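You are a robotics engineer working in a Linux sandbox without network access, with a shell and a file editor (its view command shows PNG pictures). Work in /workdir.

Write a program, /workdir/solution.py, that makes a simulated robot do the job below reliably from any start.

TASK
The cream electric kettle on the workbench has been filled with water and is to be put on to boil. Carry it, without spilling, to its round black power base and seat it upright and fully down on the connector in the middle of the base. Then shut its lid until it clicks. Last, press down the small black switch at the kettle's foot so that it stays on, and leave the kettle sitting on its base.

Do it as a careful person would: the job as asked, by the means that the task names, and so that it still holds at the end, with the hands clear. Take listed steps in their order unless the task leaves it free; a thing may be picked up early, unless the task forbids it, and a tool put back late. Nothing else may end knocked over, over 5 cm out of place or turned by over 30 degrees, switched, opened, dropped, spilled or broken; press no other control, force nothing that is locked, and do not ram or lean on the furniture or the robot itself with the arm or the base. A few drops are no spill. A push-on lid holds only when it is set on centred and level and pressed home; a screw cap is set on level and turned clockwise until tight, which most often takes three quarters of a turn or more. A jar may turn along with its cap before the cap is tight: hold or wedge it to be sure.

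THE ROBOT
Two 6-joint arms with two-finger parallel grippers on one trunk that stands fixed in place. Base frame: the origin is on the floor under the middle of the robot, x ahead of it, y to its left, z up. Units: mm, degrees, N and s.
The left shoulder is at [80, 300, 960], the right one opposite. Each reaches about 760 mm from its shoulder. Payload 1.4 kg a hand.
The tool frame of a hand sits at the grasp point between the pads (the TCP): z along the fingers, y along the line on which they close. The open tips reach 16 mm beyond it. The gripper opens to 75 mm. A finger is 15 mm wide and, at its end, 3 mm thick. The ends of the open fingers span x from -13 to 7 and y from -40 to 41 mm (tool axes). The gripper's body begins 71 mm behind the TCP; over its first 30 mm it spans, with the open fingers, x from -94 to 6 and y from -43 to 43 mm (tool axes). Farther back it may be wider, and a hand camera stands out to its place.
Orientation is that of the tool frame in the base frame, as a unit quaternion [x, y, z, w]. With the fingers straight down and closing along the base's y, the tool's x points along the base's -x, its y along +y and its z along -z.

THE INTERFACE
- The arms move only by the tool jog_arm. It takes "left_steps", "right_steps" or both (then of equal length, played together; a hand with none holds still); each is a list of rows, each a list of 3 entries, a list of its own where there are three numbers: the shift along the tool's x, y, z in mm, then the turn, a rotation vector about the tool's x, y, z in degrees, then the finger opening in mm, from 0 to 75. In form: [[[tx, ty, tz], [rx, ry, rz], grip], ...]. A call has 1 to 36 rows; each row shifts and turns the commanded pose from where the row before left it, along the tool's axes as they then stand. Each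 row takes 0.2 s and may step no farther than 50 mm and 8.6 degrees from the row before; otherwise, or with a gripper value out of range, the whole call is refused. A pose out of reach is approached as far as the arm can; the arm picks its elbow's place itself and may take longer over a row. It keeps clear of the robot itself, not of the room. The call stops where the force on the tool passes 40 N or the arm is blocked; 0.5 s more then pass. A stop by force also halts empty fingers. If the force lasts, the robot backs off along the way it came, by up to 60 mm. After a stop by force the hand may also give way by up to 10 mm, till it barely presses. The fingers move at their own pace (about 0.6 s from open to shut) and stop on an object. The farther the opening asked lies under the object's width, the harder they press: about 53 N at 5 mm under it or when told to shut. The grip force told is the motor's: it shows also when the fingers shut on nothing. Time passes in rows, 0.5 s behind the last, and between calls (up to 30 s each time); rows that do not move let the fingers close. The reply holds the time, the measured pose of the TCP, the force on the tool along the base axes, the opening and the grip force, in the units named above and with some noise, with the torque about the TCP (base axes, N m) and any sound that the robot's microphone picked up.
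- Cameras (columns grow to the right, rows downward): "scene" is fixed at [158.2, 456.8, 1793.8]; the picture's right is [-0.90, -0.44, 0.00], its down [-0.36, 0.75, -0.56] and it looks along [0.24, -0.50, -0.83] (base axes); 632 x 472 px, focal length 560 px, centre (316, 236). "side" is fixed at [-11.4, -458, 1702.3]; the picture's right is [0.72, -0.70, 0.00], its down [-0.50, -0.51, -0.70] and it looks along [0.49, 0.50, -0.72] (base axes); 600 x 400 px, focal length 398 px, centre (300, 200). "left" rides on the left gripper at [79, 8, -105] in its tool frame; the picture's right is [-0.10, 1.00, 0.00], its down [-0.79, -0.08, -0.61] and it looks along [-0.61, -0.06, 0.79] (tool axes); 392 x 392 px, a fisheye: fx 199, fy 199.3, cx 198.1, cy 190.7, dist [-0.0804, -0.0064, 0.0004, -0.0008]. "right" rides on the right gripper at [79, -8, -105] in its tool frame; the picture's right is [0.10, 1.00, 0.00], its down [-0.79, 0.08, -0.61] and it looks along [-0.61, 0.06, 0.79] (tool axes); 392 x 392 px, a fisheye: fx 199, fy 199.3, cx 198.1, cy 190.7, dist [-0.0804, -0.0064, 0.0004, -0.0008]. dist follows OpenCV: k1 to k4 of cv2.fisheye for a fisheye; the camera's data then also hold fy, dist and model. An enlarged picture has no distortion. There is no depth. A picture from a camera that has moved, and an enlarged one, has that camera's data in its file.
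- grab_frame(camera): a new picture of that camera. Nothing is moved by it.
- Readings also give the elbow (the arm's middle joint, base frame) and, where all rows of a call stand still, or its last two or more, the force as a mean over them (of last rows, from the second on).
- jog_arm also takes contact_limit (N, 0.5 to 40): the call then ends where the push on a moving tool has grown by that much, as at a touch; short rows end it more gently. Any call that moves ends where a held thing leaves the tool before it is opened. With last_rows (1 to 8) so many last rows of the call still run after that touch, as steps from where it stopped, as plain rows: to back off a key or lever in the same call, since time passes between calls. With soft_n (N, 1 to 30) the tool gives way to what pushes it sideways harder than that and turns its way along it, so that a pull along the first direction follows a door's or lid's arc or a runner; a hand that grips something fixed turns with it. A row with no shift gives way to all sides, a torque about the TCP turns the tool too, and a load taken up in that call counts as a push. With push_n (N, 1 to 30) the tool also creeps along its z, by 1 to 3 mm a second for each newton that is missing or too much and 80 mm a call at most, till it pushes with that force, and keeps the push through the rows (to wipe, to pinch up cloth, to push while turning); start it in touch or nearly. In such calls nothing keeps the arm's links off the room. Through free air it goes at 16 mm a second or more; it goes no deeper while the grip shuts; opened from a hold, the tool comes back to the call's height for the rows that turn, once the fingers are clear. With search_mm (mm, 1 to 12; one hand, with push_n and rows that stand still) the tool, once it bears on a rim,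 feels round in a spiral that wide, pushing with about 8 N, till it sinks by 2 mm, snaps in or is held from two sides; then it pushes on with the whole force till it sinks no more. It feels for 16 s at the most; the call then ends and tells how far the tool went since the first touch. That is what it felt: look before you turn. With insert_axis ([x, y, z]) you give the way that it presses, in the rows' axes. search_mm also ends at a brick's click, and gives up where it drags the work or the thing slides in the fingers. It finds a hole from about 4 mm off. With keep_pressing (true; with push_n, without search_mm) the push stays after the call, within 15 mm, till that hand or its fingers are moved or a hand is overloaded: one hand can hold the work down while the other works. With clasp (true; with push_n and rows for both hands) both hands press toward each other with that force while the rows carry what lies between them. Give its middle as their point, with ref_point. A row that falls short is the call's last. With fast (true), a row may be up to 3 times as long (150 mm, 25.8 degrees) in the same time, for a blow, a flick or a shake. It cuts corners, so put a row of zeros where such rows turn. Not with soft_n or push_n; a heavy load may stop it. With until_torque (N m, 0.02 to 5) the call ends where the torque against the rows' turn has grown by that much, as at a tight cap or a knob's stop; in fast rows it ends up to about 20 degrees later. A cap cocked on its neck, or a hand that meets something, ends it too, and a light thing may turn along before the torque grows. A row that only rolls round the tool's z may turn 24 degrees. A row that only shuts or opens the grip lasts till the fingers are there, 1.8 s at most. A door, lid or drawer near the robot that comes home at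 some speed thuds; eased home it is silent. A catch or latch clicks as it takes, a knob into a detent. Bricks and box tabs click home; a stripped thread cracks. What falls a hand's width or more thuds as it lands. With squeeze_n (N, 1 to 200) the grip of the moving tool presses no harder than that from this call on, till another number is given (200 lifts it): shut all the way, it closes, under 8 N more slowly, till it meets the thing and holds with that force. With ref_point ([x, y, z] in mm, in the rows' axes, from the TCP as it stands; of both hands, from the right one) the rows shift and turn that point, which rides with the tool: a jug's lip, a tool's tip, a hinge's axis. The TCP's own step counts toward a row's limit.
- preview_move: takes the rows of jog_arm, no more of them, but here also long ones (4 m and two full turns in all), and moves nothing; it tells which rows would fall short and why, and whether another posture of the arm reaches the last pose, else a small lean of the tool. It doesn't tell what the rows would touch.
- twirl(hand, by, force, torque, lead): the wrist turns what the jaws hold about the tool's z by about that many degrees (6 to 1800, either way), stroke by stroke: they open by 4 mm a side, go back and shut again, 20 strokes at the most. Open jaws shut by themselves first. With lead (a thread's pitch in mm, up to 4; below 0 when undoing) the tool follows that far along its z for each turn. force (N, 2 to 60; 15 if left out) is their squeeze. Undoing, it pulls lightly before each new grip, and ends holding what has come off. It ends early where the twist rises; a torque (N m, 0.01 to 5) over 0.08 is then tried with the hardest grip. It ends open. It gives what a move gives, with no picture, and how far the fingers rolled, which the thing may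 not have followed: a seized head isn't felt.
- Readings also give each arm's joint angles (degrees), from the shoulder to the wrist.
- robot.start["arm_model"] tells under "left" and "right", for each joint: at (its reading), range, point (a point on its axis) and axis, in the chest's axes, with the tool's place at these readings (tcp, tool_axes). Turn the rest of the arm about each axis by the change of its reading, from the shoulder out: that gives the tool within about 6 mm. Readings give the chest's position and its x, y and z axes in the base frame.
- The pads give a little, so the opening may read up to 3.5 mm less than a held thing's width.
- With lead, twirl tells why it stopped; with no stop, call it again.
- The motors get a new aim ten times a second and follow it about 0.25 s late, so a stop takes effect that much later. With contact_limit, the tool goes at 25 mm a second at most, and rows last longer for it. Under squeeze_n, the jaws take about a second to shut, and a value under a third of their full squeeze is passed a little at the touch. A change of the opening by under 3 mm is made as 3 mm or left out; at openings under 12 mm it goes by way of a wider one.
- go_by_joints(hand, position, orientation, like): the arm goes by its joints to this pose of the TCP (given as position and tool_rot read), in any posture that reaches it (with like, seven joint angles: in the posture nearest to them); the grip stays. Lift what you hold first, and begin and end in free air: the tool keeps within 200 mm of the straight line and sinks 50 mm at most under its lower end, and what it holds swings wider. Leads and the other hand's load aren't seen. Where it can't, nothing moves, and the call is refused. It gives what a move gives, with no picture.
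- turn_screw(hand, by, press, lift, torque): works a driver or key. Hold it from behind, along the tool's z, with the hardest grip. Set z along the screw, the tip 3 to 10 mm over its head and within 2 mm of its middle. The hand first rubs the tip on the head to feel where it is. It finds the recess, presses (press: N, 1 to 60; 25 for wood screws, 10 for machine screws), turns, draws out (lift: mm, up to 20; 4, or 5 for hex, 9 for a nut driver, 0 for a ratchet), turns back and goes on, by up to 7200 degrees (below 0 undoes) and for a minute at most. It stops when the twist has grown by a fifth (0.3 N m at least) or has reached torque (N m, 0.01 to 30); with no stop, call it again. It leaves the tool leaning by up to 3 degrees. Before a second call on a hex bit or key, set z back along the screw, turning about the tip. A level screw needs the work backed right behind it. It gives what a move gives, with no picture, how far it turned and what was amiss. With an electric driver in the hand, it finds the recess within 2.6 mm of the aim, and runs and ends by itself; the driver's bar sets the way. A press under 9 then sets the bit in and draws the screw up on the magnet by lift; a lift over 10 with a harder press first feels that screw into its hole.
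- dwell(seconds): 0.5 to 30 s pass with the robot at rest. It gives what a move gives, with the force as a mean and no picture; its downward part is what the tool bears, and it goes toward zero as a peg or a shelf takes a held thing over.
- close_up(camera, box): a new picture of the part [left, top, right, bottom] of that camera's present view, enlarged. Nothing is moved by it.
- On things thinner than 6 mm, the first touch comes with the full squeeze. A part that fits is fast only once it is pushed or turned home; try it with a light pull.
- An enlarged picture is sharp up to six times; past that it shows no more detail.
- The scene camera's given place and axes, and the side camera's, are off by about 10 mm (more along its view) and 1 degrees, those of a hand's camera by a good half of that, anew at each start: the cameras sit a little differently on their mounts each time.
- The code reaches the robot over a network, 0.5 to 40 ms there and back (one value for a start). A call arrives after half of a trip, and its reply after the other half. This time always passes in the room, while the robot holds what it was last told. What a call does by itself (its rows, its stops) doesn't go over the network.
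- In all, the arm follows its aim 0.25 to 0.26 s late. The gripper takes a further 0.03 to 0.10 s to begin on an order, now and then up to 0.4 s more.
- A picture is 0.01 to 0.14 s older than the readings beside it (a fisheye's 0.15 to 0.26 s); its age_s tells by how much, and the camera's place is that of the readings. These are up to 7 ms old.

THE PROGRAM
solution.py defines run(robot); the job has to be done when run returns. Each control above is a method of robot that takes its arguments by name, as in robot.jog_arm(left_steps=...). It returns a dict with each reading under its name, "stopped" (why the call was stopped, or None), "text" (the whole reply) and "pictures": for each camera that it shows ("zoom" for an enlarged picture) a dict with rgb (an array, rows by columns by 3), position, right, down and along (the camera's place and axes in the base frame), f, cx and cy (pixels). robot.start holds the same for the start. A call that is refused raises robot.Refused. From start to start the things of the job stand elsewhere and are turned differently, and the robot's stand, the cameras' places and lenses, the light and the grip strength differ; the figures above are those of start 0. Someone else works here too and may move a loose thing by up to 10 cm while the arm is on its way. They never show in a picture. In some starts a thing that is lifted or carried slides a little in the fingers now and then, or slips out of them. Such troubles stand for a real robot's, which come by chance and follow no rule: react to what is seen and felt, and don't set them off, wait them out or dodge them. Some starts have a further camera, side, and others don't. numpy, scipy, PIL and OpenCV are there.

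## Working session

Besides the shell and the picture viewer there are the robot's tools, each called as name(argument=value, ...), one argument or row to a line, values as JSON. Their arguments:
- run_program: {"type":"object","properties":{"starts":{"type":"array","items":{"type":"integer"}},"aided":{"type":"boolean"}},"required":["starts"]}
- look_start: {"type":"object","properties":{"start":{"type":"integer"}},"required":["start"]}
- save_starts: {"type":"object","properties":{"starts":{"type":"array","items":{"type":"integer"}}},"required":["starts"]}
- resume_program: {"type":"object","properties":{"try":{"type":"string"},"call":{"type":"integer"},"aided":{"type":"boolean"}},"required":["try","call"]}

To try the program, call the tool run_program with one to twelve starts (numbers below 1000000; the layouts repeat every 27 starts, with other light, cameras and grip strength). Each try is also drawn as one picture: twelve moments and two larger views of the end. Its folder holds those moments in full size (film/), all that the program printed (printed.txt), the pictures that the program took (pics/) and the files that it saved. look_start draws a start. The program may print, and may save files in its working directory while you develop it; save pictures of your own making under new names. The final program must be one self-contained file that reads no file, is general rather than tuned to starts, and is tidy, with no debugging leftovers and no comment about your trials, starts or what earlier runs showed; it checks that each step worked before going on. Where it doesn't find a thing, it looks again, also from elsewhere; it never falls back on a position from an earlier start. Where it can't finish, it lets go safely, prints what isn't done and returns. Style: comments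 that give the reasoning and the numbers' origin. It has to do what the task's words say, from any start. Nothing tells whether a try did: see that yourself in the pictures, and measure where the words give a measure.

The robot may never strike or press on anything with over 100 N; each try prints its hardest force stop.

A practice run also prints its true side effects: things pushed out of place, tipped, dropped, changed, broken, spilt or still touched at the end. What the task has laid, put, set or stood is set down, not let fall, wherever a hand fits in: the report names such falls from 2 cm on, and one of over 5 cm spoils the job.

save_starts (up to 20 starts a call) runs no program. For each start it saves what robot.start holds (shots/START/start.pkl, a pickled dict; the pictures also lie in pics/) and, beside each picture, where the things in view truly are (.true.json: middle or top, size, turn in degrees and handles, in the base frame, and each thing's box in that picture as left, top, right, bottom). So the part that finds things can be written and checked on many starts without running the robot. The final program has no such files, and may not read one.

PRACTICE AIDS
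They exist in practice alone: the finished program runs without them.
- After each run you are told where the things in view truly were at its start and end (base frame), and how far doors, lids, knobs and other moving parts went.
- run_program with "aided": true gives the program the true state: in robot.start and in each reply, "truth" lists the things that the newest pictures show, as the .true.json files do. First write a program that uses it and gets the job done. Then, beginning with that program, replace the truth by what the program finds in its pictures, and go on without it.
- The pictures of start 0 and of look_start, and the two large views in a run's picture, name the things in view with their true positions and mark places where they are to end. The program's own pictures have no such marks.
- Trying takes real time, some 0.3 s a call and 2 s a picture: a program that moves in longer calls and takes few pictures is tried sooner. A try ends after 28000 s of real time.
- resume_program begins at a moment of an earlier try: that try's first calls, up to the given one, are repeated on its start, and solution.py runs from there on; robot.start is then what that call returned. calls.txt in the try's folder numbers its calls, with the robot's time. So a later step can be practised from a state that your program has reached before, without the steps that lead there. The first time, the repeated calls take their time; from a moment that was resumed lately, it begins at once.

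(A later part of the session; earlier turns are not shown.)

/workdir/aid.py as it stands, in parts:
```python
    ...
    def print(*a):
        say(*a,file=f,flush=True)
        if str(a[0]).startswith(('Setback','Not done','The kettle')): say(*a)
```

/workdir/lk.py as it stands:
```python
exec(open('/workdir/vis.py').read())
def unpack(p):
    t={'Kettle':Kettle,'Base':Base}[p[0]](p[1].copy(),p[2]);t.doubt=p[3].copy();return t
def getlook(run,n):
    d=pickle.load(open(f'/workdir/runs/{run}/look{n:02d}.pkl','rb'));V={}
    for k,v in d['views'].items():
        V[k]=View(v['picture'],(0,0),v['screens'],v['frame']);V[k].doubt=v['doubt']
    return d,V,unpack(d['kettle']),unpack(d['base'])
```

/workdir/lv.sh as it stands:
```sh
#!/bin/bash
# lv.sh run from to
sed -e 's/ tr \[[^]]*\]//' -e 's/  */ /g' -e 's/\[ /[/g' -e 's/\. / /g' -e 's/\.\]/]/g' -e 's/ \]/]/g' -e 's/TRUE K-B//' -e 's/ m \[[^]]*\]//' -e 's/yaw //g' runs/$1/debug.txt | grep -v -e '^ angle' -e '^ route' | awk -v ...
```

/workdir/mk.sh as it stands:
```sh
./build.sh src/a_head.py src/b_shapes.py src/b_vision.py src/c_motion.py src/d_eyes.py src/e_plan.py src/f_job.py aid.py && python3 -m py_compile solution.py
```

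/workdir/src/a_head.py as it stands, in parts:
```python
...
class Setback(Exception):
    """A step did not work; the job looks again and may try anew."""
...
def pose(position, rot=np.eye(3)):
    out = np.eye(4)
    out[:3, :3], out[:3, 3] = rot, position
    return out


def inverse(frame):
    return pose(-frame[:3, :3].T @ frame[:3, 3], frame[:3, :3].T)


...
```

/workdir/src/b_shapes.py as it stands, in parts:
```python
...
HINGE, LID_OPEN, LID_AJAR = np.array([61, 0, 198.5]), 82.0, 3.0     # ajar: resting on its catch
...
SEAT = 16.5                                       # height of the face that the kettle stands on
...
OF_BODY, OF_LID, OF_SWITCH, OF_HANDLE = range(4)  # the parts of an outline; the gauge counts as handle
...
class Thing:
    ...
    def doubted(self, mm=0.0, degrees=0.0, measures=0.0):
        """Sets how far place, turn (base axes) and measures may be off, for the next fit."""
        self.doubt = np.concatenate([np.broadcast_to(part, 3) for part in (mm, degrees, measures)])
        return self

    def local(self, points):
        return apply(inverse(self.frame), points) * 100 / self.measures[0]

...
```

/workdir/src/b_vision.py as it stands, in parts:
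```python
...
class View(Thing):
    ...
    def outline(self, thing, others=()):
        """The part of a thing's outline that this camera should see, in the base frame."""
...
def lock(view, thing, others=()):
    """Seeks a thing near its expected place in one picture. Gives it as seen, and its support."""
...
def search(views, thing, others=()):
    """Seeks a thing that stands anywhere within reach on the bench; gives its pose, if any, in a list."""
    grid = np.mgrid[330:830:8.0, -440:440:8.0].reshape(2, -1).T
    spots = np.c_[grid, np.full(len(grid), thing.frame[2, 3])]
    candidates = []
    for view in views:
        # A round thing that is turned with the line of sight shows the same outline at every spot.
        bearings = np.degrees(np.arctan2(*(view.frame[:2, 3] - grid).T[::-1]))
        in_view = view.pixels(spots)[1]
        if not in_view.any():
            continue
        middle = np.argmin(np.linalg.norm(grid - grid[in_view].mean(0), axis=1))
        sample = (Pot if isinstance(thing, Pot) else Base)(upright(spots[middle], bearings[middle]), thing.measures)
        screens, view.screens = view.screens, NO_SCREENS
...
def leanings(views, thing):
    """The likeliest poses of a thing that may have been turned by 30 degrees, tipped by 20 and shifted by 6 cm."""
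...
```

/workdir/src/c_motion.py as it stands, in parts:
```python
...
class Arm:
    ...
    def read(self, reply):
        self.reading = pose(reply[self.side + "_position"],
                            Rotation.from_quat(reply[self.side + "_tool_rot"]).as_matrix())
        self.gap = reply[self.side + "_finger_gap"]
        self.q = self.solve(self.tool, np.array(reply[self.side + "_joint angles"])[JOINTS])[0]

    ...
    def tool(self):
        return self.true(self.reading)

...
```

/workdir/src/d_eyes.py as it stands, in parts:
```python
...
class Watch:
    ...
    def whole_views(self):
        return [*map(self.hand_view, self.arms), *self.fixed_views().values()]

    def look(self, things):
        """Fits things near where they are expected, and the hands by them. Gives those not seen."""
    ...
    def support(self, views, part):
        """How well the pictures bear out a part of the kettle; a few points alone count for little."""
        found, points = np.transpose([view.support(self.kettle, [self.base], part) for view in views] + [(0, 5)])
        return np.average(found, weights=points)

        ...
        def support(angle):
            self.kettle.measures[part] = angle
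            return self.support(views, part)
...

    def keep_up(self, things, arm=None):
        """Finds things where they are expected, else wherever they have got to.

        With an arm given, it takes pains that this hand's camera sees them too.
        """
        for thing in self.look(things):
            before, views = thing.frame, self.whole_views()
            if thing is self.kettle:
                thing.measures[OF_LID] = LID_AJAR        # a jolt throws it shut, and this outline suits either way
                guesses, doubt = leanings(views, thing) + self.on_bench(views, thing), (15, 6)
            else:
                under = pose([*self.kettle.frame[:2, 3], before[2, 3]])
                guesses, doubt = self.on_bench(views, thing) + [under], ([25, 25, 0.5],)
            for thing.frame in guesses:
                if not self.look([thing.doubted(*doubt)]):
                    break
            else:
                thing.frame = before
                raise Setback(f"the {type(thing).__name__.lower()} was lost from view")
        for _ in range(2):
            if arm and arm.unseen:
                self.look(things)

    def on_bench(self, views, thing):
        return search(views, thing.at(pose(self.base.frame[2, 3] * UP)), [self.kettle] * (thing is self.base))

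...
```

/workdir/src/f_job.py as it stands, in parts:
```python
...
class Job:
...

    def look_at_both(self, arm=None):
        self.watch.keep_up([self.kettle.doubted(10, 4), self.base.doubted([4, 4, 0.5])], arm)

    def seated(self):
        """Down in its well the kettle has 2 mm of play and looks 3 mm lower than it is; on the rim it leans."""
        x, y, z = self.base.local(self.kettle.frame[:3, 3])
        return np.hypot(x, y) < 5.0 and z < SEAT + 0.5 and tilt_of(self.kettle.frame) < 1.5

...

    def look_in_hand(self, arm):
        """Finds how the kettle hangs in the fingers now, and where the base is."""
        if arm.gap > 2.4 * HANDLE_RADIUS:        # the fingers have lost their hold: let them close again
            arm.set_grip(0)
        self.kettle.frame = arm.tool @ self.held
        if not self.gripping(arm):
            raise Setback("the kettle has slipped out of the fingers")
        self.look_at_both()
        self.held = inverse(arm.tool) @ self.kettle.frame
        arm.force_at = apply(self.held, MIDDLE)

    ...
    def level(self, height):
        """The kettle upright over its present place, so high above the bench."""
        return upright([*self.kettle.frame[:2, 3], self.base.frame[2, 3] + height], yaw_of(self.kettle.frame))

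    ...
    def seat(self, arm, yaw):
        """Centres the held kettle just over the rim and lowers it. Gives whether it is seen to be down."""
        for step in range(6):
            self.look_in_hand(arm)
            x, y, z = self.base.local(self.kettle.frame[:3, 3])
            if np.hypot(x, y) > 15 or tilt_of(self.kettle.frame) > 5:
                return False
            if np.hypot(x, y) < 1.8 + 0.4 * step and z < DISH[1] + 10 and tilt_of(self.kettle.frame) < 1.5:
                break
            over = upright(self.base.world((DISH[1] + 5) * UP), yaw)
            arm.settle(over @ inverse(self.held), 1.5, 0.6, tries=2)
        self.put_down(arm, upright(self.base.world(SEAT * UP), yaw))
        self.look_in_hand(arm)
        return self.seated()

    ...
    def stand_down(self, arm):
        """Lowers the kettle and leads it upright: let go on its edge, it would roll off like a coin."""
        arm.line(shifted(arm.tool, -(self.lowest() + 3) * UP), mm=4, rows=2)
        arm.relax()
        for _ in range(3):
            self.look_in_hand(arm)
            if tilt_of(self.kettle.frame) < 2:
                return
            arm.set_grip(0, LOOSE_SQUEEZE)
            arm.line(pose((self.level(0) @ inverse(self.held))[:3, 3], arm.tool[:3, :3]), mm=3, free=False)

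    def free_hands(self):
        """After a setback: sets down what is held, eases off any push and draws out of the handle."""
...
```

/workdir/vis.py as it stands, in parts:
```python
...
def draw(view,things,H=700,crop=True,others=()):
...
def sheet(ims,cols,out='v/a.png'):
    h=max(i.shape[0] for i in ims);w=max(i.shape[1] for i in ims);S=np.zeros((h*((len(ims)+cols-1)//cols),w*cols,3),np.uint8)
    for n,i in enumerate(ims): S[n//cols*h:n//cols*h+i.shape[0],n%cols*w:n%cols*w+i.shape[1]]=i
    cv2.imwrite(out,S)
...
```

```bash
cd /workdir && grep -n Setback <(./lv.sh 019_start1); ./lv.sh 019_start1 26 100 | cut -c1-220
```

```text
34:34 Setback: the base was lost from view
73:73 Setback: the base was lost from view
26  L7 0.9s le:.53/- ri:.54/- sc:.61/.57 K-B [9.4 216.4 1.2] 179 ax [-0.6 0.2] B [594 -224 856] r [6 -1 5] [0.4 0.5 -2.2] |  [0.4 222.6 0.4] 178 ax [-0.1 0] B [597 -229 853] lid 81.9 sw 0.0
27   48.0 r p [484 13 968] e [3.5 0.1 4.7] [0.5 -2.1 0] W 14 F -9.5 gap 20.9/54 |  [2.1 222.9 2.4] 178 ax [-0.7 -0] B [597 -229 853] lid 81.9 sw 0.0
28   50.1 r p [485 13 999] e [3.3 0.8 2] [0.5 -2.1 -0.1] W 14 F -16.6 gap 20.9/54 |  [2 222.8 30.2] 178 ax [-0.1 0] B [597 -229 853] lid 81.9 sw 0.0
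29  L8 0.9s le:.51/.55 ri:.57/- sc:.59/.52 K-B [1.5 223.9 29.7] 178 ax [-0.9 0.2] B [599 -228 856] r [-2 0 -2] [-1 1.3 -1.4] |  [2 222.8 30.2] 178 ax [-0.1 0] B [597 -229 853] lid 81.9 sw 0.0
30   53.3 r p [483 -17 997] e [-0.8 -0.1 0.2] [-0.4 0.4 -0.5] W 14 F -13.6 gap 20.9/54 |  [-1.7 166.8 33.9] 165 ax [1 0.1] B [597 -229 853] lid 81.9 sw 0.0
31  L9 0.8s le:.46/- ri:.57/- sc:.58/- K-B [-0.6 167.2 32.8] 166 ax [0.3 0.2] B [599 -228 856] r [-3 0 -2] [-1.3 1.2 -1.4] |  [-1.7 166.8 33.9] 165 ax [1 0.1] B [597 -229 853] lid 81.9 sw 0.0
32  search [(0.4, [666.0, -416.0]), (0.3, [538.0, 432.0]), (1.1, [642.0, -80.0])]
33  L10 0.2s le:- ri:- sc:- K-B [0 0 32.8] 166 ax [0.3 0.2] B [599 -60 856] r [-3 0 -2] [-1.3 1.2 -1.4] |  [-1.7 166.8 33.9] 165 ax [1 0.1] B [597 -229 853] lid 81.9 sw 0.0
34 Setback: the base was lost from view
35  L11 0.7s le:.46/- ri:.58/- sc:.57/- K-B [-0.7 167.3 32.8] 166 ax [0.4 0.1] B [599 -228 856] r [-3 0 -2] [-1.3 1.2 -1.4] |  [-1.7 166.8 33.9] 165 ax [1 0.1] B [597 -229 853] lid 81.9 sw 0.0
36  search [(0.5, [666.0, -416.0]), (1.0, [634.0, -72.0]), (0.3, [546.0, 432.0])]
37  L12 0.2s le:- ri:- sc:- K-B [0 0 32.8] 166 ax [0.4 0.1] B [599 -60 856] r [-3 0 -2] [-1.3 1.2 -1.4] |  [-1.7 166.8 33.9] 165 ax [1 0.1] B [597 -229 853] lid 81.9 sw 0.0
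38   61.3 r p [485 -16 965] e [1.8 0 3.5] [0.2 -0.7 -0.6] W 14 F -9.7 gap 20.9/54 |  [2.2 166.8 4.3] 165 ax [0.2 -0.3] B [596 -229 853] lid 81.9 sw 0.0
39   64.3 r p [481 -17 957] e [-2.5 -0.1 -4.8] [-0.6 1.1 0.1] W 0 F 0.5 gap 20.5/54 |  [1.1 167.2 1.3] 165 ax [-0.1 0.2] B [596 -230 853] lid 81.8 sw 0.0
40  L13 0.8s le:.54/- ri:.54/- sc:.62/- K-B [-0.2 166.1 -1.5] 166 ax [-0.2 0.2] B [599 -228 856] r [-0 -0 4] [-1.1 0.5 -1.9] |  [1.1 167.2 1.3] 165 ax [-0.1 0.2] B [596 -230 853] lid 81.8 sw 0.0
41  search [(1.3, [610.0, -72.0]), (0.9, [690.0, 280.0]), (0.8, [698.0, 304.0]), (0.1, [538.0, 432.0]), (0.9, [706.0, 344.0])]
42  L14 0.2s le:.32 ri:- sc:.45 K-B [-9.5 9.4 -1.5] 166 ax [-0.2 0.2] B [609 -71 856] r [-0 -0 4] [-1.1 0.5 -1.9] |  [1.1 167.2 1.3] 165 ax [-0.1 0.2] B [596 -230 853] lid 81.8 sw 0.0
43   68.5 r p [482 -17 961] e [-3.7 0.1 -6] [-0.8 1 0.4] W 0 F 0.0 gap 51.7/0 |  [0.2 166.7 0.4] 165 ax [0 0.1] B [596 -230 853] lid 81.9 sw 0.0
44   71.1 r p [467 -77 963] e [-0.9 0.4 -2.9] [-0.1 0.2 0.2] W 0 F -1.8 gap 51.7/0 |  [0.2 166.7 0.4] 165 ax [0 0.1] B [596 -230 853] lid 81.9 sw 0.0
45   74.3 l p [329 279 1183] e [-1.1 -1 2.8] [0.2 -0.6 -0.3] W 0 F 0.8 gap 74.9/0 |  [0.2 166.7 0.4] 165 ax [0 0.1] B [596 -230 853] lid 81.9 sw 0.0
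46   79.2 r p [327 -280 1184] e [-3.5 -0.3 4.4] [-0.1 -1.3 -0.3] W 0 F -2.4 gap 51.7/0 |  [0.2 166.7 0.4] 165 ax [0 0.1] B [596 -230 853] lid 81.9 sw 0.0
47  L15 1.0s le:.61/- ri:.60/- sc:.66/- K-B [-7.3 9.4 -1.6] 166 ax [-0.3 -0.1] B [609 -71 856] r [-2 -4 6] [-0.1 -0.9 -2.2] |  [0.2 166.7 0.4] 165 ax [0 0.1] B [596 -230 853] lid 81.9 sw 0.0
48  search [(7.7, [602.0, -232.0]), (7.7, [602.0, -232.0]), (7.6, [602.0, -224.0]), (7.5, [578.0, -248.0]), (1.3, [610.0, -64.0])]
49  L16 0.2s le:.57 ri:.57 sc:.72 K-B [-1.8 167.2 -1.6] 166 ax [-0.3 -0.1] B [603 -229 856] r [-2 -4 6] [-0.1 -0.9 -2.2] |  [0.2 166.7 0.4] 165 ax [0 0.1] B [596 -230 853] lid 81.9 sw 0.0
50 PLAN takes [-0.3 -1 -1 26.5] puts [[28.0, -175.0], [-1.0, -175.0], [-1.0, -175.0], [16.0, 150.0]] -> 16.1 right B [603 -229 873] 150
51   85.7 l p [384 43 1105] e [0.2 -0.4 -2.5] [0.4 0.1 0.1] W 0 F 1.6 gap 74.9/0 |  [0.2 166.7 0.4] 165 ax [0 0.1] B [596 -230 853] lid 81.9 sw 0.0
52   89.5 r p [418 -152 1041] e [-0.2 1.6 -4] [-0 0.9 0.1] W 0 F 2.6 gap 51.7/0 |  [0.2 166.7 0.4] 165 ax [0 0.1] B [596 -230 853] lid 81.9 sw 0.0
53  L17 0.7s le:.59 ri:.48 sc:.63 K-B [-3 167.9 -1.5] 166 ax [-0.3 -0.1] B [603 -229 856] r [-1 -4 3] [0.6 -0.6 -2.9] |  [0.2 166.7 0.4] 165 ax [0 0.1] B [596 -230 853] lid 81.9 sw 0.0
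54   92.5 r p [468 -91 984] e [3.9 -0.5 4.1] [-0.2 -1 -0.4] W 0 F 1.0 gap 51.7/0 |  [0.2 166.7 0.4] 165 ax [0 0.1] B [596 -230 853] lid 81.9 sw 0.0
55  L18 0.7s le:.60 ri:.54 sc:.62 K-B [-3.1 167.6 -1.6] 166 ax [-0.3 -0.1] B [603 -229 856] r [2 -2 4] [0.3 -0.4 -2.1] |  [0.2 166.7 0.4] 165 ax [0 0.1] B [596 -230 853] lid 81.9 sw 0.0
56   94.8 r p [467 -76 968] e [-0.6 -0.5 -0.5] [0.2 -0 -0] W 0 F 1.2 gap 51.7/0 |  [0.2 166.7 0.4] 165 ax [0 0.1] B [596 -230 853] lid 81.9 sw 0.0
57  L19 0.7s le:.59 ri:.57 sc:.63 K-B [-3.2 167.5 -1.5] 166 ax [-0.4 -0.1] B [603 -229 856] r [2 -2 5] [0.2 -0.3 -1.9] |  [0.2 166.7 0.4] 165 ax [0 0.1] B [596 -230 853] lid 81.9 sw 0.0
58   96.7 r p [469 -66 967] e [-0.8 0.4 -1] [-0 0.4 0.1] W 0 F 1.4 gap 51.7/0 |  [0.2 166.7 0.4] 165 ax [0 0.1] B [596 -230 853] lid 81.9 sw 0.0
59   98.7 r p [481 -26 967] e [0.2 -0.1 1.8] [0.2 -0.2 0.1] W 0 F 1.3 gap 51.7/0 |  [0.2 166.7 0.4] 165 ax [0 0.1] B [596 -230 853] lid 81.9 sw 0.0
60  L20 0.7s le:.55 ri:.62 sc:.62 K-B [-3 167.4 -1.5] 166 ax [-0.4 -0.1] B [603 -229 856] r [3 -0 5] [-0 -0.1 -1.6] |  [0.2 166.7 0.4] 165 ax [0 0.1] B [596 -230 853] lid 81.9 sw 0.0
61   100.6 r p [483 -16 964] e [0.2 0.1 -1.2] [-0.1 0.2 -0.1] W 0 F 1.7 gap 51.7/0 |  [0.2 166.7 0.4] 165 ax [0 0.1] B [596 -230 853] lid 81.9 sw 0.0
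62  L21 0.8s le:.53 ri:.61 sc:.61 K-B [-3 167.5 -1.5] 165 ax [-0.4 -0.1] B [603 -229 856] r [3 -1 5] [-0 0.1 -1.7] |  [0.2 166.7 0.4] 165 ax [0 0.1] B [596 -230 853] lid 81.9 sw 0.0
63   102.5 r p [483 -16 964] e [0.1 -0.1 0.5] [0 -0.1 0] W 0 F -0.3 gap 51.7/0 |  [0.2 166.7 0.4] 165 ax [0 0.1] B [596 -230 853] lid 81.9 sw 0.0
64   104.0 r p [484 -16 964] e [0.5 -0.2 0.6] [0.2 0.6 -0.4] W 0 F 0.9 gap 20.9/54 |  [0.3 166.9 0.7] 165 ax [-0.1 -0] B [596 -230 853] lid 81.9 sw 0.0
65  L22 0.8s le:.54/- ri:.58/- sc:.63/- K-B [-3.7 167.7 -1.4] 166 ax [-0.3 -0.1] B [603 -229 856] r [3 -0 4] [-0.1 0.3 -1.7] |  [0.3 166.9 0.7] 165 ax [-0.1 -0] B [596 -230 853] lid 81.9 sw 0.0
66  search []
67  L23 0.2s le:.51 ri:- sc:- K-B [5.6 15.1 -1.4] 166 ax [-0.3 -0.1] B [594 -76 856] r [3 -0 4] [-0.1 0.3 -1.7] |  [0.3 166.9 0.7] 165 ax [-0.1 -0] B [596 -230 853] lid 81.9 sw 0.0
68   108.6 r p [487 -16 969] e [3 0.3 5.3] [0.3 -2 -0.1] W 14 F -13.7 gap 20.9/54 |  [2.8 167.1 2.6] 166 ax [-0.9 0.5] B [596 -230 853] lid 81.8 sw 0.0
69   110.7 r p [486 -16 1001] e [2.2 0.2 3] [0.2 -2.1 0.1] W 14 F -18.0 gap 20.9/54 |  [1.4 166.8 33.6] 165 ax [-0.5 0.4] B [596 -230 853] lid 81.8 sw 0.0
70  L24 0.8s le:.50/- ri:.60/- sc:.62/- K-B [8 14.9 32.9] 166 ax [-1 0.5] B [594 -76 856] r [0 -2 -2] [-0.8 1 -1.2] |  [1.4 166.8 33.6] 165 ax [-0.5 0.4] B [596 -230 853] lid 81.8 sw 0.0
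71  search []
72  L25 0.2s le:- ri:- sc:- K-B [0 0 32.9] 166 ax [-1 0.5] B [602 -61 856] r [0 -2 -2] [-0.8 1 -1.2] |  [1.4 166.8 33.6] 165 ax [-0.5 0.4] B [596 -230 853] lid 81.8 sw 0.0
73 Setback: the base was lost from view
74  L26 0.8s le:.50/- ri:.59/- sc:.62/- K-B [7.8 14.7 32.9] 166 ax [-1 0.5] B [594 -76 856] r [0 -1 -2] [-0.8 1 -1.2] |  [1.4 166.8 33.6] 165 ax [-0.5 0.4] B [596 -230 853] lid 81.8 sw 0.0
75  search []
76  L27 0.2s le:.37 ri:- sc:- K-B [-25.6 11 32.9] 166 ax [-1 0.5] B [627 -72 856] r [0 -1 -2] [-0.8 1 -1.2] |  [1.4 166.8 33.6] 165 ax [-0.5 0.4] B [596 -230 853] lid 81.8 sw 0.0
77   117.7 r p [437 5 1002] e [1.9 0.3 8.6] [0.1 -2.6 -0.8] W 14 F -12.8 gap 21.3/54 |  [-49 210.5 18] -171 ax [1.4 13.7] B [596 -230 853] lid 2.9 sw -0.0
78  L28 0.9s le:-/- ri:-/- sc:-/- K-B [-68.6 31 44.4] 165 ax [-3.5 0.3] B [627 -72 856] r [0 -1 -2] [-0.8 1 -1.2] |  [-49 210.5 18] -171 ax [1.4 13.7] B [596 -230 853] lid 2.9 sw -0.0
79  search [(0.3, [418.0, 8.0]), (0.0, [362.0, -232.0])]
80  L29 0.9s le:.55 ri:.50 sc:.47 K-B [-79.2 52.7 19.1] -172 ax [1.3 14.1] B [627 -72 856] r [-5 -1 0] [-2.5 1.2 -2.6] |  [-49 210.5 18] -171 ax [1.4 13.7] B [596 -230 853] lid 2.9 sw -0.0
81  search [(2.9, [602.0, -232.0]), (0.0, [674.0, -56.0])]
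82  L30 0.1s le:- ri:- sc:.64 K-B [-53.6 208.3 19] -172 ax [1.3 14.1] B [602 -228 856] r [-5 -1 0] [-2.5 1.2 -2.6] |  [-49 210.5 18] -171 ax [1.4 13.7] B [596 -230 853] lid 2.9 sw -0.0
83   131.0 r p [433 6 1003] e [0.4 0.9 2.8] [0.1 -0.2 -0.2] W 14 F -8.0 gap 21.3/54 |  [-48.4 211.3 18.3] -171 ax [1.3 13.7] B [596 -230 853] lid 2.9 sw -0.0
84   134.0 r p [431 4 997] e [-1 -1.3 -2.9] [-0.3 1.4 -0.2] W 0 F 1.0 gap 21.3/54 |  [-48.3 211.4 17.8] -171 ax [1.2 13.1] B [596 -230 853] lid 2.9 sw -0.0
85  L31 0.8s le:.58/- ri:.60/- sc:.61/.68 K-B [-50.7 210.2 14.7] -170 ax [0.8 13.4] B [601 -228 856] r [-0 -1 3] [-0.9 0.5 -2.2] |  [-48.3 211.4 17.8] -171 ax [1.2 13.1] B [596 -230 853] lid 2.9 sw -0.0
86   136.1 r p [432 4 996] e [-5 -0.5 -6.9] [-0.5 3.3 0.6] W 0 F -0.1 gap 21.3/11 |  [-52 211.5 13.3] -174 ax [1.6 9.6] B [596 -230 853] lid 2.9 sw -0.0
87   139.8 r p [418 -17 977] e [-15.9 9.9 -7.9] [-0.8 2.1 4.1] W 0 F -1.5 gap 21.7/12 |  [-60.9 210.5 0.7] -178 ax [-0.1 0.1] B [596 -230 853] lid 2.9 sw 0.0
88  L32 0.9s le:-/- ri:-/- sc:-/.52 K-B [-76.3 197.2 -15.2] -165 ax [3.4 14.6] B [601 -229 856] r [-0 -1 3] [-0.9 0.5 -2.2] |  [-60.9 210.5 0.7] -178 ax [-0.1 0.1] B [596 -230 853] lid 2.9 sw 0.0
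89  search [(8.1, [538.0, -16.0]), (8.1, [538.0, -16.0]), (0.5, [506.0, -376.0]), (0.3, [530.0, -304.0]), (0.2, [474.0, 136.0])]
90  L33 0.8s le:.55 ri:.55 sc:.61 K-B [-62.5 210.2 -1.2] -177 ax [-0.4 -0.2] B [601 -229 856] r [-1 -0 5] [-1.4 0.8 -2] |  [-60.9 210.5 0.7] -178 ax [-0.1 0.1] B [596 -230 853] lid 2.9 sw 0.0
91   152.2 r p [431 -22 983] e [-3.1 2.9 -4.2] [-0.5 0.7 0.7] W 0 F -0.4 gap 51.7/0 |  [-61 210.3 0.4] -178 ax [0 0.3] B [596 -230 853] lid 2.9 sw 0.0
92   154.7 r p [415 -81 987] e [-1.2 0.9 -1.4] [-0.1 -0 0.1] W 0 F -1.8 gap 51.7/0 |  [-61 210.3 0.4] -178 ax [0 0.3] B [596 -230 853] lid 2.9 sw 0.0
93   158.3 l p [330 280 1182] e [0.2 0.1 2] [0.1 -0.6 -0] W 0 F -0.1 gap 74.9/0 |  [-61 210.3 0.4] -178 ax [0 0.3] B [596 -230 853] lid 2.9 sw 0.0
94   163.0 r p [326 -280 1182] e [-3.7 0 2.4] [-0.1 -0.4 -0.5] W 0 F -5.6 gap 51.7/0 |  [-61 210.3 0.4] -178 ax [0 0.3] B [596 -230 853] lid 2.9 sw 0.0
95  L34 0.9s le:.57/- ri:.61/.63 sc:.64/.73 K-B [-62.9 210.5 -1.5] -177 ax [-0.5 0.3] B [602 -229 856] r [-1 -2 7] [0.1 -0.6 -2.2] |  [-61 210.3 0.4] -178 ax [0 0.3] B [596 -230 853] lid 2.9 sw 0.0
96 PLAN takes [19.9 -1 -1 10.1] puts [[34.0, -175.0], [-1.0, -175.0], [-1.0, -175.0], [17.0, 150.0]] -> 19.9 left A [602 -229 873] -175
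97   166.8 r p [321 -333 1107] e [0.6 -0.7 -0.4] [-0.3 0.2 0.1] W 0 F 2.6 gap 51.7/0 |  [-61 210.3 0.4] -178 ax [0 0.3] B [596 -230 853] lid 2.9 sw 0.0
98   170.4 l p [377 110 1043] e [-0.9 0.9 -1.5] [0.1 0.6 -0.1] W 0 F 2.0 gap 52.1/0 |  [-61 210.3 0.4] -178 ax [0 0.3] B [596 -230 853] lid 2.9 sw 0.0
99  L35 0.8s le:.61 ri:.59 sc:.64 K-B [-62.7 210.4 -1.5] -177 ax [-0.4 0.3] B [602 -229 856] l [-1 -5 5] [-2.1 0.6 4.9] |  [-61 210.3 0.4] -178 ax [0 0.3] B [596 -230 853] lid 2.9 sw 0.0
100   173.9 l p [408 38 983] e [-3.2 0.5 3.2] [-0.3 -0.5 -0.5] W 0 F 1.2 gap 52.1/0 |  [-61 210.3 0.4] -178 ax [0 0.3] B [596 -230 853] lid 2.9 sw 0.0
```

```bash
cd /workdir && cat > t11.py <<'E'
exec(open('/workdir/lk.py').read())
ims=[]
for a in sys.argv[1:]:
    run,n=a.split(':');d,V,K,B=getlook(run,int(n))
    K2,B2=unpack(d['after']['kettle']),unpack(d['after']['base'])
    for k,v in V.items():
        s=lock(v,B,[K,B])[1];due=len(v.outline(B,[K,B]).part)
        v.frame=d['after']['views'][k]
        print(a,k,'due',due,'lock',round(s,2),'after',np.round(v.support(B2,[K2,B2]),2).tolist())
        ims.append(draw(v,[K2,B2],H=480))
sheet(ims,len(V))
E
python3 t11.py 019_start1:9 019_start1:23
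```

```text
019_start1:9 left due 12 lock 0.0 after [0.5, 12.0]
019_start1:9 right due 0 lock 0.0 after [0.0, 0.0]
019_start1:9 scene due 12 lock 0.0 after [0.26, 12.0]
019_start1:23 left due 48 lock 0.51 after [0.51, 29.0]
019_start1:23 right due 19 lock 0.0 after [0.06, 17.0]
019_start1:23 scene due 27 lock 0.45 after [0.0, 0.0]
```

View /workdir/v/a.png

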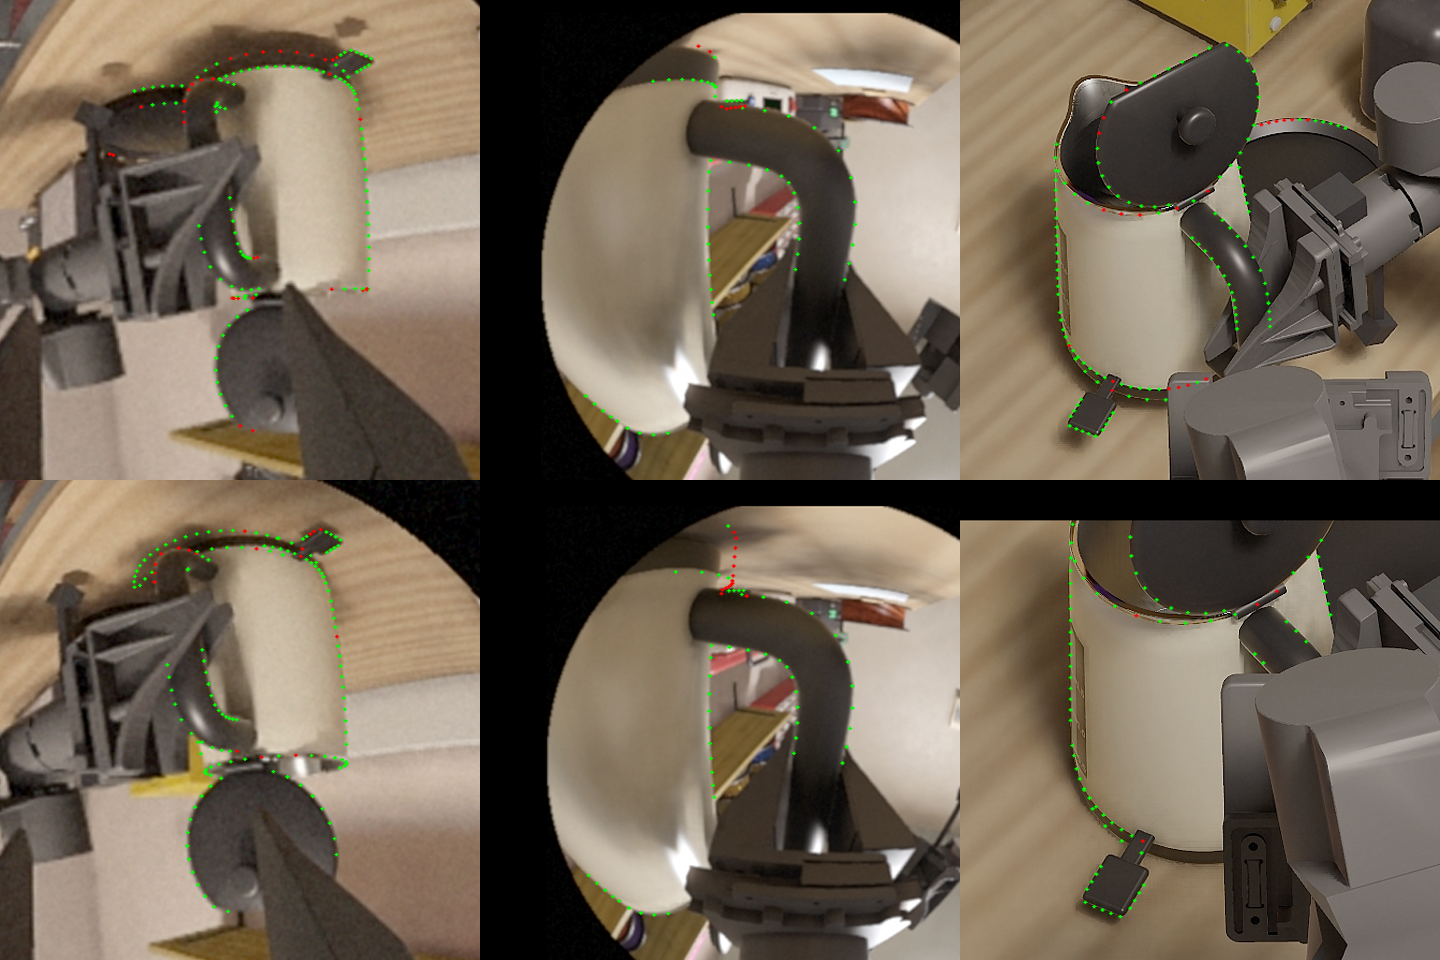

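```bash
cd /workdir && cat > ed.py <<'E'
def sub(f,a,b):
    s=open(f).read(); assert s.count(a)==1,(f,a,s.count(a)); open(f,'w').write(s.replace(a,b))
def between(f,a,b,new):
    s=open(f).read(); assert s.count(a)==1,(f,a,s.count(a)); i=s.index(a); j=s.index(b,i); open(f,'w').write(s[:i]+new+s[j:])
E
python3 - <<'E'
from ed import *
f='src/d_eyes.py'
between(f,'    def keep_up(','    def on_bench','''    def find_again(self, thing):
        """Seeks a thing that isn't where it was expected. Gives whether it was found."""
        before, views = (thing.frame, thing.measures.copy()), self.whole_views()
        if thing is self.kettle:
            thing.measures[OF_LID] = LID_AJAR    # a jolt throws it shut, and this outline suits either way
            guesses, doubt = self.on_bench(views, thing) + leanings(views, thing), (15, 6)
        else:
            guesses, doubt = self.on_bench(views, thing), ([25, 25, 0.5],)
            if abs(thing.local(self.kettle.frame[:3, 3])[2] - SEAT) < 7:         # the kettle may sit on it
                guesses.append(pose([*self.kettle.frame[:2, 3], thing.frame[2, 3]]))
        for thing.frame in guesses:
            if not self.look([thing.doubted(*doubt)]):
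                return True
        thing.frame, thing.measures = before
        return False

    def keep_up(self, things, arm=None, may_hide=None):
        """Finds things where they are expected, else wherever they have got to.

        With an arm given, it takes pains that this hand's camera sees them too.
        """
        for thing in self.look(things):
            if not self.find_again(thing) and thing is not may_hide:
                raise Setback(f"the {type(thing).__name__.lower()} was lost from view")
        for _ in range(2):
            if arm and arm.unseen:
                self.look(things)

''')
f='src/b_vision.py'
sub(f,'''    grid = np.mgrid[330:830:8.0, -440:440:8.0].reshape(2, -1).T
''','''    grid = np.mgrid[330:830:8.0, -440:440:8.0].reshape(2, -1).T
    for other in others:                         # the kettle's black foot looks much like the base
        grid = grid[np.linalg.norm(grid - other.frame[:2, 3], axis=1) > 80]
''')
f='src/f_job.py'
sub(f,'''    def look_at_both(self, arm=None):
        self.watch.keep_up([self.kettle.doubted(10, 4), self.base.doubted([4, 4, 0.5])], arm)''','''    def look_at_both(self, arm=None, may_hide=None):
        self.watch.keep_up([self.kettle.doubted(10, 4), self.base.doubted([4, 4, 0.5])], arm, may_hide)''')
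sub(f,'np.hypot(x, y) < 5.0 and z < SEAT + 0.5 and','np.hypot(x, y) < 5.0 and SEAT - 9 < z < SEAT + 0.5 and')
sub(f,'''    def look_in_hand(self, arm):
        """Finds how the kettle hangs in the fingers now, and where the base is."""''','''    def look_in_hand(self, arm, base_needed=False):
        """Finds how the kettle hangs in the fingers now, and the base, unless arm and kettle hide that."""''')
sub(f,'''        self.look_at_both()
        self.held =''','''        self.look_at_both(may_hide=None if base_needed else self.base)
        self.held =''')
sub(f,'''            self.look_in_hand(arm)
            x, y, z = self.base.local''','''            self.look_in_hand(arm, base_needed=True)
            x, y, z = self.base.local''')
sub(f,'''        self.look_in_hand(arm)
        return self.seated()''','''        self.look_in_hand(arm, base_needed=True)
        return self.seated()''')
sub(f,'''arm.tool[:3, :3]), mm=3, free=False)
''','''arm.tool[:3, :3]), mm=3, free=False)
            self.held = inverse(arm.tool) @ self.level(0)
''')
E
./mk.sh; grep -n "over_base\|\.held" src/f_job.py | head -40; ./lv.sh 019_start1 100 140 | cut -c1-200 | grep -v "^[0-9]*   [0-9]"
```

```text
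22:        self.held = None                         # the kettle's pose in the tool frame while it is held
111:        return self.held is not None and arm.gap > 1.3 * HANDLE_RADIUS
117:        self.kettle.frame = arm.tool @ self.held
121:        self.held = inverse(arm.tool) @ self.kettle.frame
122:        arm.force_at = apply(self.held, MIDDLE)
124:    def over_base(self):
133:        arm.line(frame @ inverse(self.held), mm=mm, degrees=2, rows=2)
137:        arm.force_at = apply(self.held, MIDDLE)
154:        arm.follow([carried(start, end, share / left) @ inverse(self.held) for share in eased(rows)])
165:        self.held = None
179:            arm.settle(over @ inverse(self.held), 1.5, 0.6, tries=2)
188:            slid = inverse(self.held @ grasp)
190:            if (slid[2, 3] < -9 or mm > 25 or degrees > 12) and not self.over_base():
193:                ease, end = self.plan.best_seat(arm, inverse(self.held) if degrees > 12 else grasp)
213:            self.held, self.taken_at = inverse(arm.tool) @ self.kettle.frame, arm.tool
223:            if not self.over_base():
227:                there = (self.taken_at @ self.held)[:3, 3]
242:            arm.line(pose((self.level(0) @ inverse(self.held))[:3, 3], arm.tool[:3, :3]), mm=3, free=False)
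243:            self.held = inverse(arm.tool) @ self.level(0)
101  L36 0.7s le:.58 ri:.58 sc:.63 K-B [-63.1 210.2 -1.5] -177 ax [-0.4 0.4] B [602 -229 856] l [-1 -6 6] [-2 0.4 5] |  [-61 210.3 0.4] -178 ax [0 0.3] B [596 -230 853] lid 2.9 sw 0.0
103  L37 0.7s le:.57 ri:.58 sc:.62 K-B [-63 210.1 -1.5] -177 ax [-0.4 0.4] B [602 -229 856] l [-1 -6 6] [-2.1 0.2 4.9] |  [-61 210.3 0.4] -178 ax [0 0.3] B [596 -230 853] lid 2.9 sw 0.0
106  L38 0.7s le:.56 ri:.57 sc:.59 K-B [-63.3 210 -1.4] -177 ax [-0.4 0.4] B [602 -229 856] l [-1 -6 7] [-2.3 0.2 5] |  [-61 210.3 0.4] -178 ax [0 0.3] B [596 -230 853] lid 2.9 sw 0.0
109  L39 0.7s le:.56 ri:.57 sc:.59 K-B [-63.5 210.1 -1.4] -177 ax [-0.4 0.4] B [602 -229 856] l [-2 -7 6] [-2 0.5 4.8] |  [-61 210.3 0.4] -178 ax [0 0.3] B [596 -230 853] lid 2.9 sw 0.0
112  L40 1.0s le:.46/- ri:.54/.63 sc:.62/.73 K-B [-61.6 209 0.9] -178 ax [-1.1 0.8] B [601 -228 856] l [-0 -7 7] [-2.1 0.4 4.7] |  [-61 210.3 0.4] -178 ax [0 0.3] B [596 -230 853] lid 2.9 sw 0.0
115  L41 0.9s le:.48/- ri:.50/.65 sc:.62/.72 K-B [-61.7 211.9 28.7] -177 ax [0.4 -0.3] B [602 -228 856] l [-1 -5 2] [-2.2 0.8 4.4] |  [-60.9 214.4 28.4] -177 ax [1.3 -1.4] B [596 -230 853] lid 2.9 sw 
117  L42 0.9s le:.52/.53 ri:.52/.57 sc:.61/.71 K-B [-47.8 160.8 33.5] -177 ax [0.3 -0.7] B [602 -228 856] l [-1 -3 2] [-1.3 1 3.4] |  [-46.4 160.5 32.8] -177 ax [1.2 -1.3] B [596 -230 853] lid 2.9 sw 
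119  L43 0.9s le:.51/.46 ri:.53/.58 sc:.60/.82 K-B [-32 105.7 31.3] -176 ax [-0 0.3] B [602 -228 856] l [-1 -3 0] [-1.3 1.2 3.2] |  [-31.4 105.4 31.6] -177 ax [0.6 -0.5] B [596 -230 853] lid 2.9 sw 0.
121  L44 0.8s le:.53/- ri:.55/.60 sc:.57/- K-B [-18.3 51.8 33.1] -175 ax [0.1 0.1] B [603 -227 856] l [-2 -4 -1] [-1.2 1.5 3.2] |  [-16.7 53.4 32.6] -176 ax [1 -0.7] B [596 -230 853] lid 2.9 sw 0.0
123  L45 0.9s le:.53/- ri:.47/.60 sc:.59/.61 K-B [2.7 2 31.4] -175 ax [0.1 -0.1] B [601 -228 857] l [0 -4 -3] [-1.8 1.9 2.8] |  [2.3 1.4 32.8] -176 ax [0.6 -0.8] B [596 -230 853] lid 2.9 sw 0.0
126  L46 0.8s le:.53/- ri:.51/.60 sc:.57/.65 K-B [0.1 1.1 24.2] -175 ax [0.4 -0.2] B [601 -228 857] l [-0 -4 -5] [-1.9 2.1 2.6] |  [0 0.6 26.9] -175 ax [0.5 -0.7] B [596 -230 853] lid 2.9 sw 0.0
129  L47 0.9s le:.56/- ri:.56/.64 sc:.60/.67 K-B [1.1 -1.1 13] -175 ax [-0.3 0.5] B [599 -228 857] l [-0 -5 2] [-1.9 1.1 3.6] |  [-0.3 -1.3 16.2] -176 ax [0.1 -0] B [596 -230 853] lid 2.9 sw 0.0
132  L48 0.9s le:.59/.60 ri:.59/.62 sc:.63/- K-B [-0.6 -2.2 14.7] -175 ax [-0.4 0.3] B [601 -227 857] l [-3 -4 4] [-1.5 0 4.3] |  [-0.3 -1.3 16.2] -176 ax [0.1 -0] B [596 -230 853] lid 2.9 sw 0.0
133 PRESSER right room gap heading pitch [21.9 22 195 35 0]
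136  L49 1.0s le:.56/.62 ri:.58/- sc:.63/.62 K-B [0.5 -0.6 14.5] -175 ax [-0.5 0.5] B [601 -228 857] r [3 3 5] [0.4 -0.2 -2.4] |  [-0.3 -1.3 16.2] -176 ax [0.1 -0] B [596 -230 853] lid 2.9 sw 0.0
```

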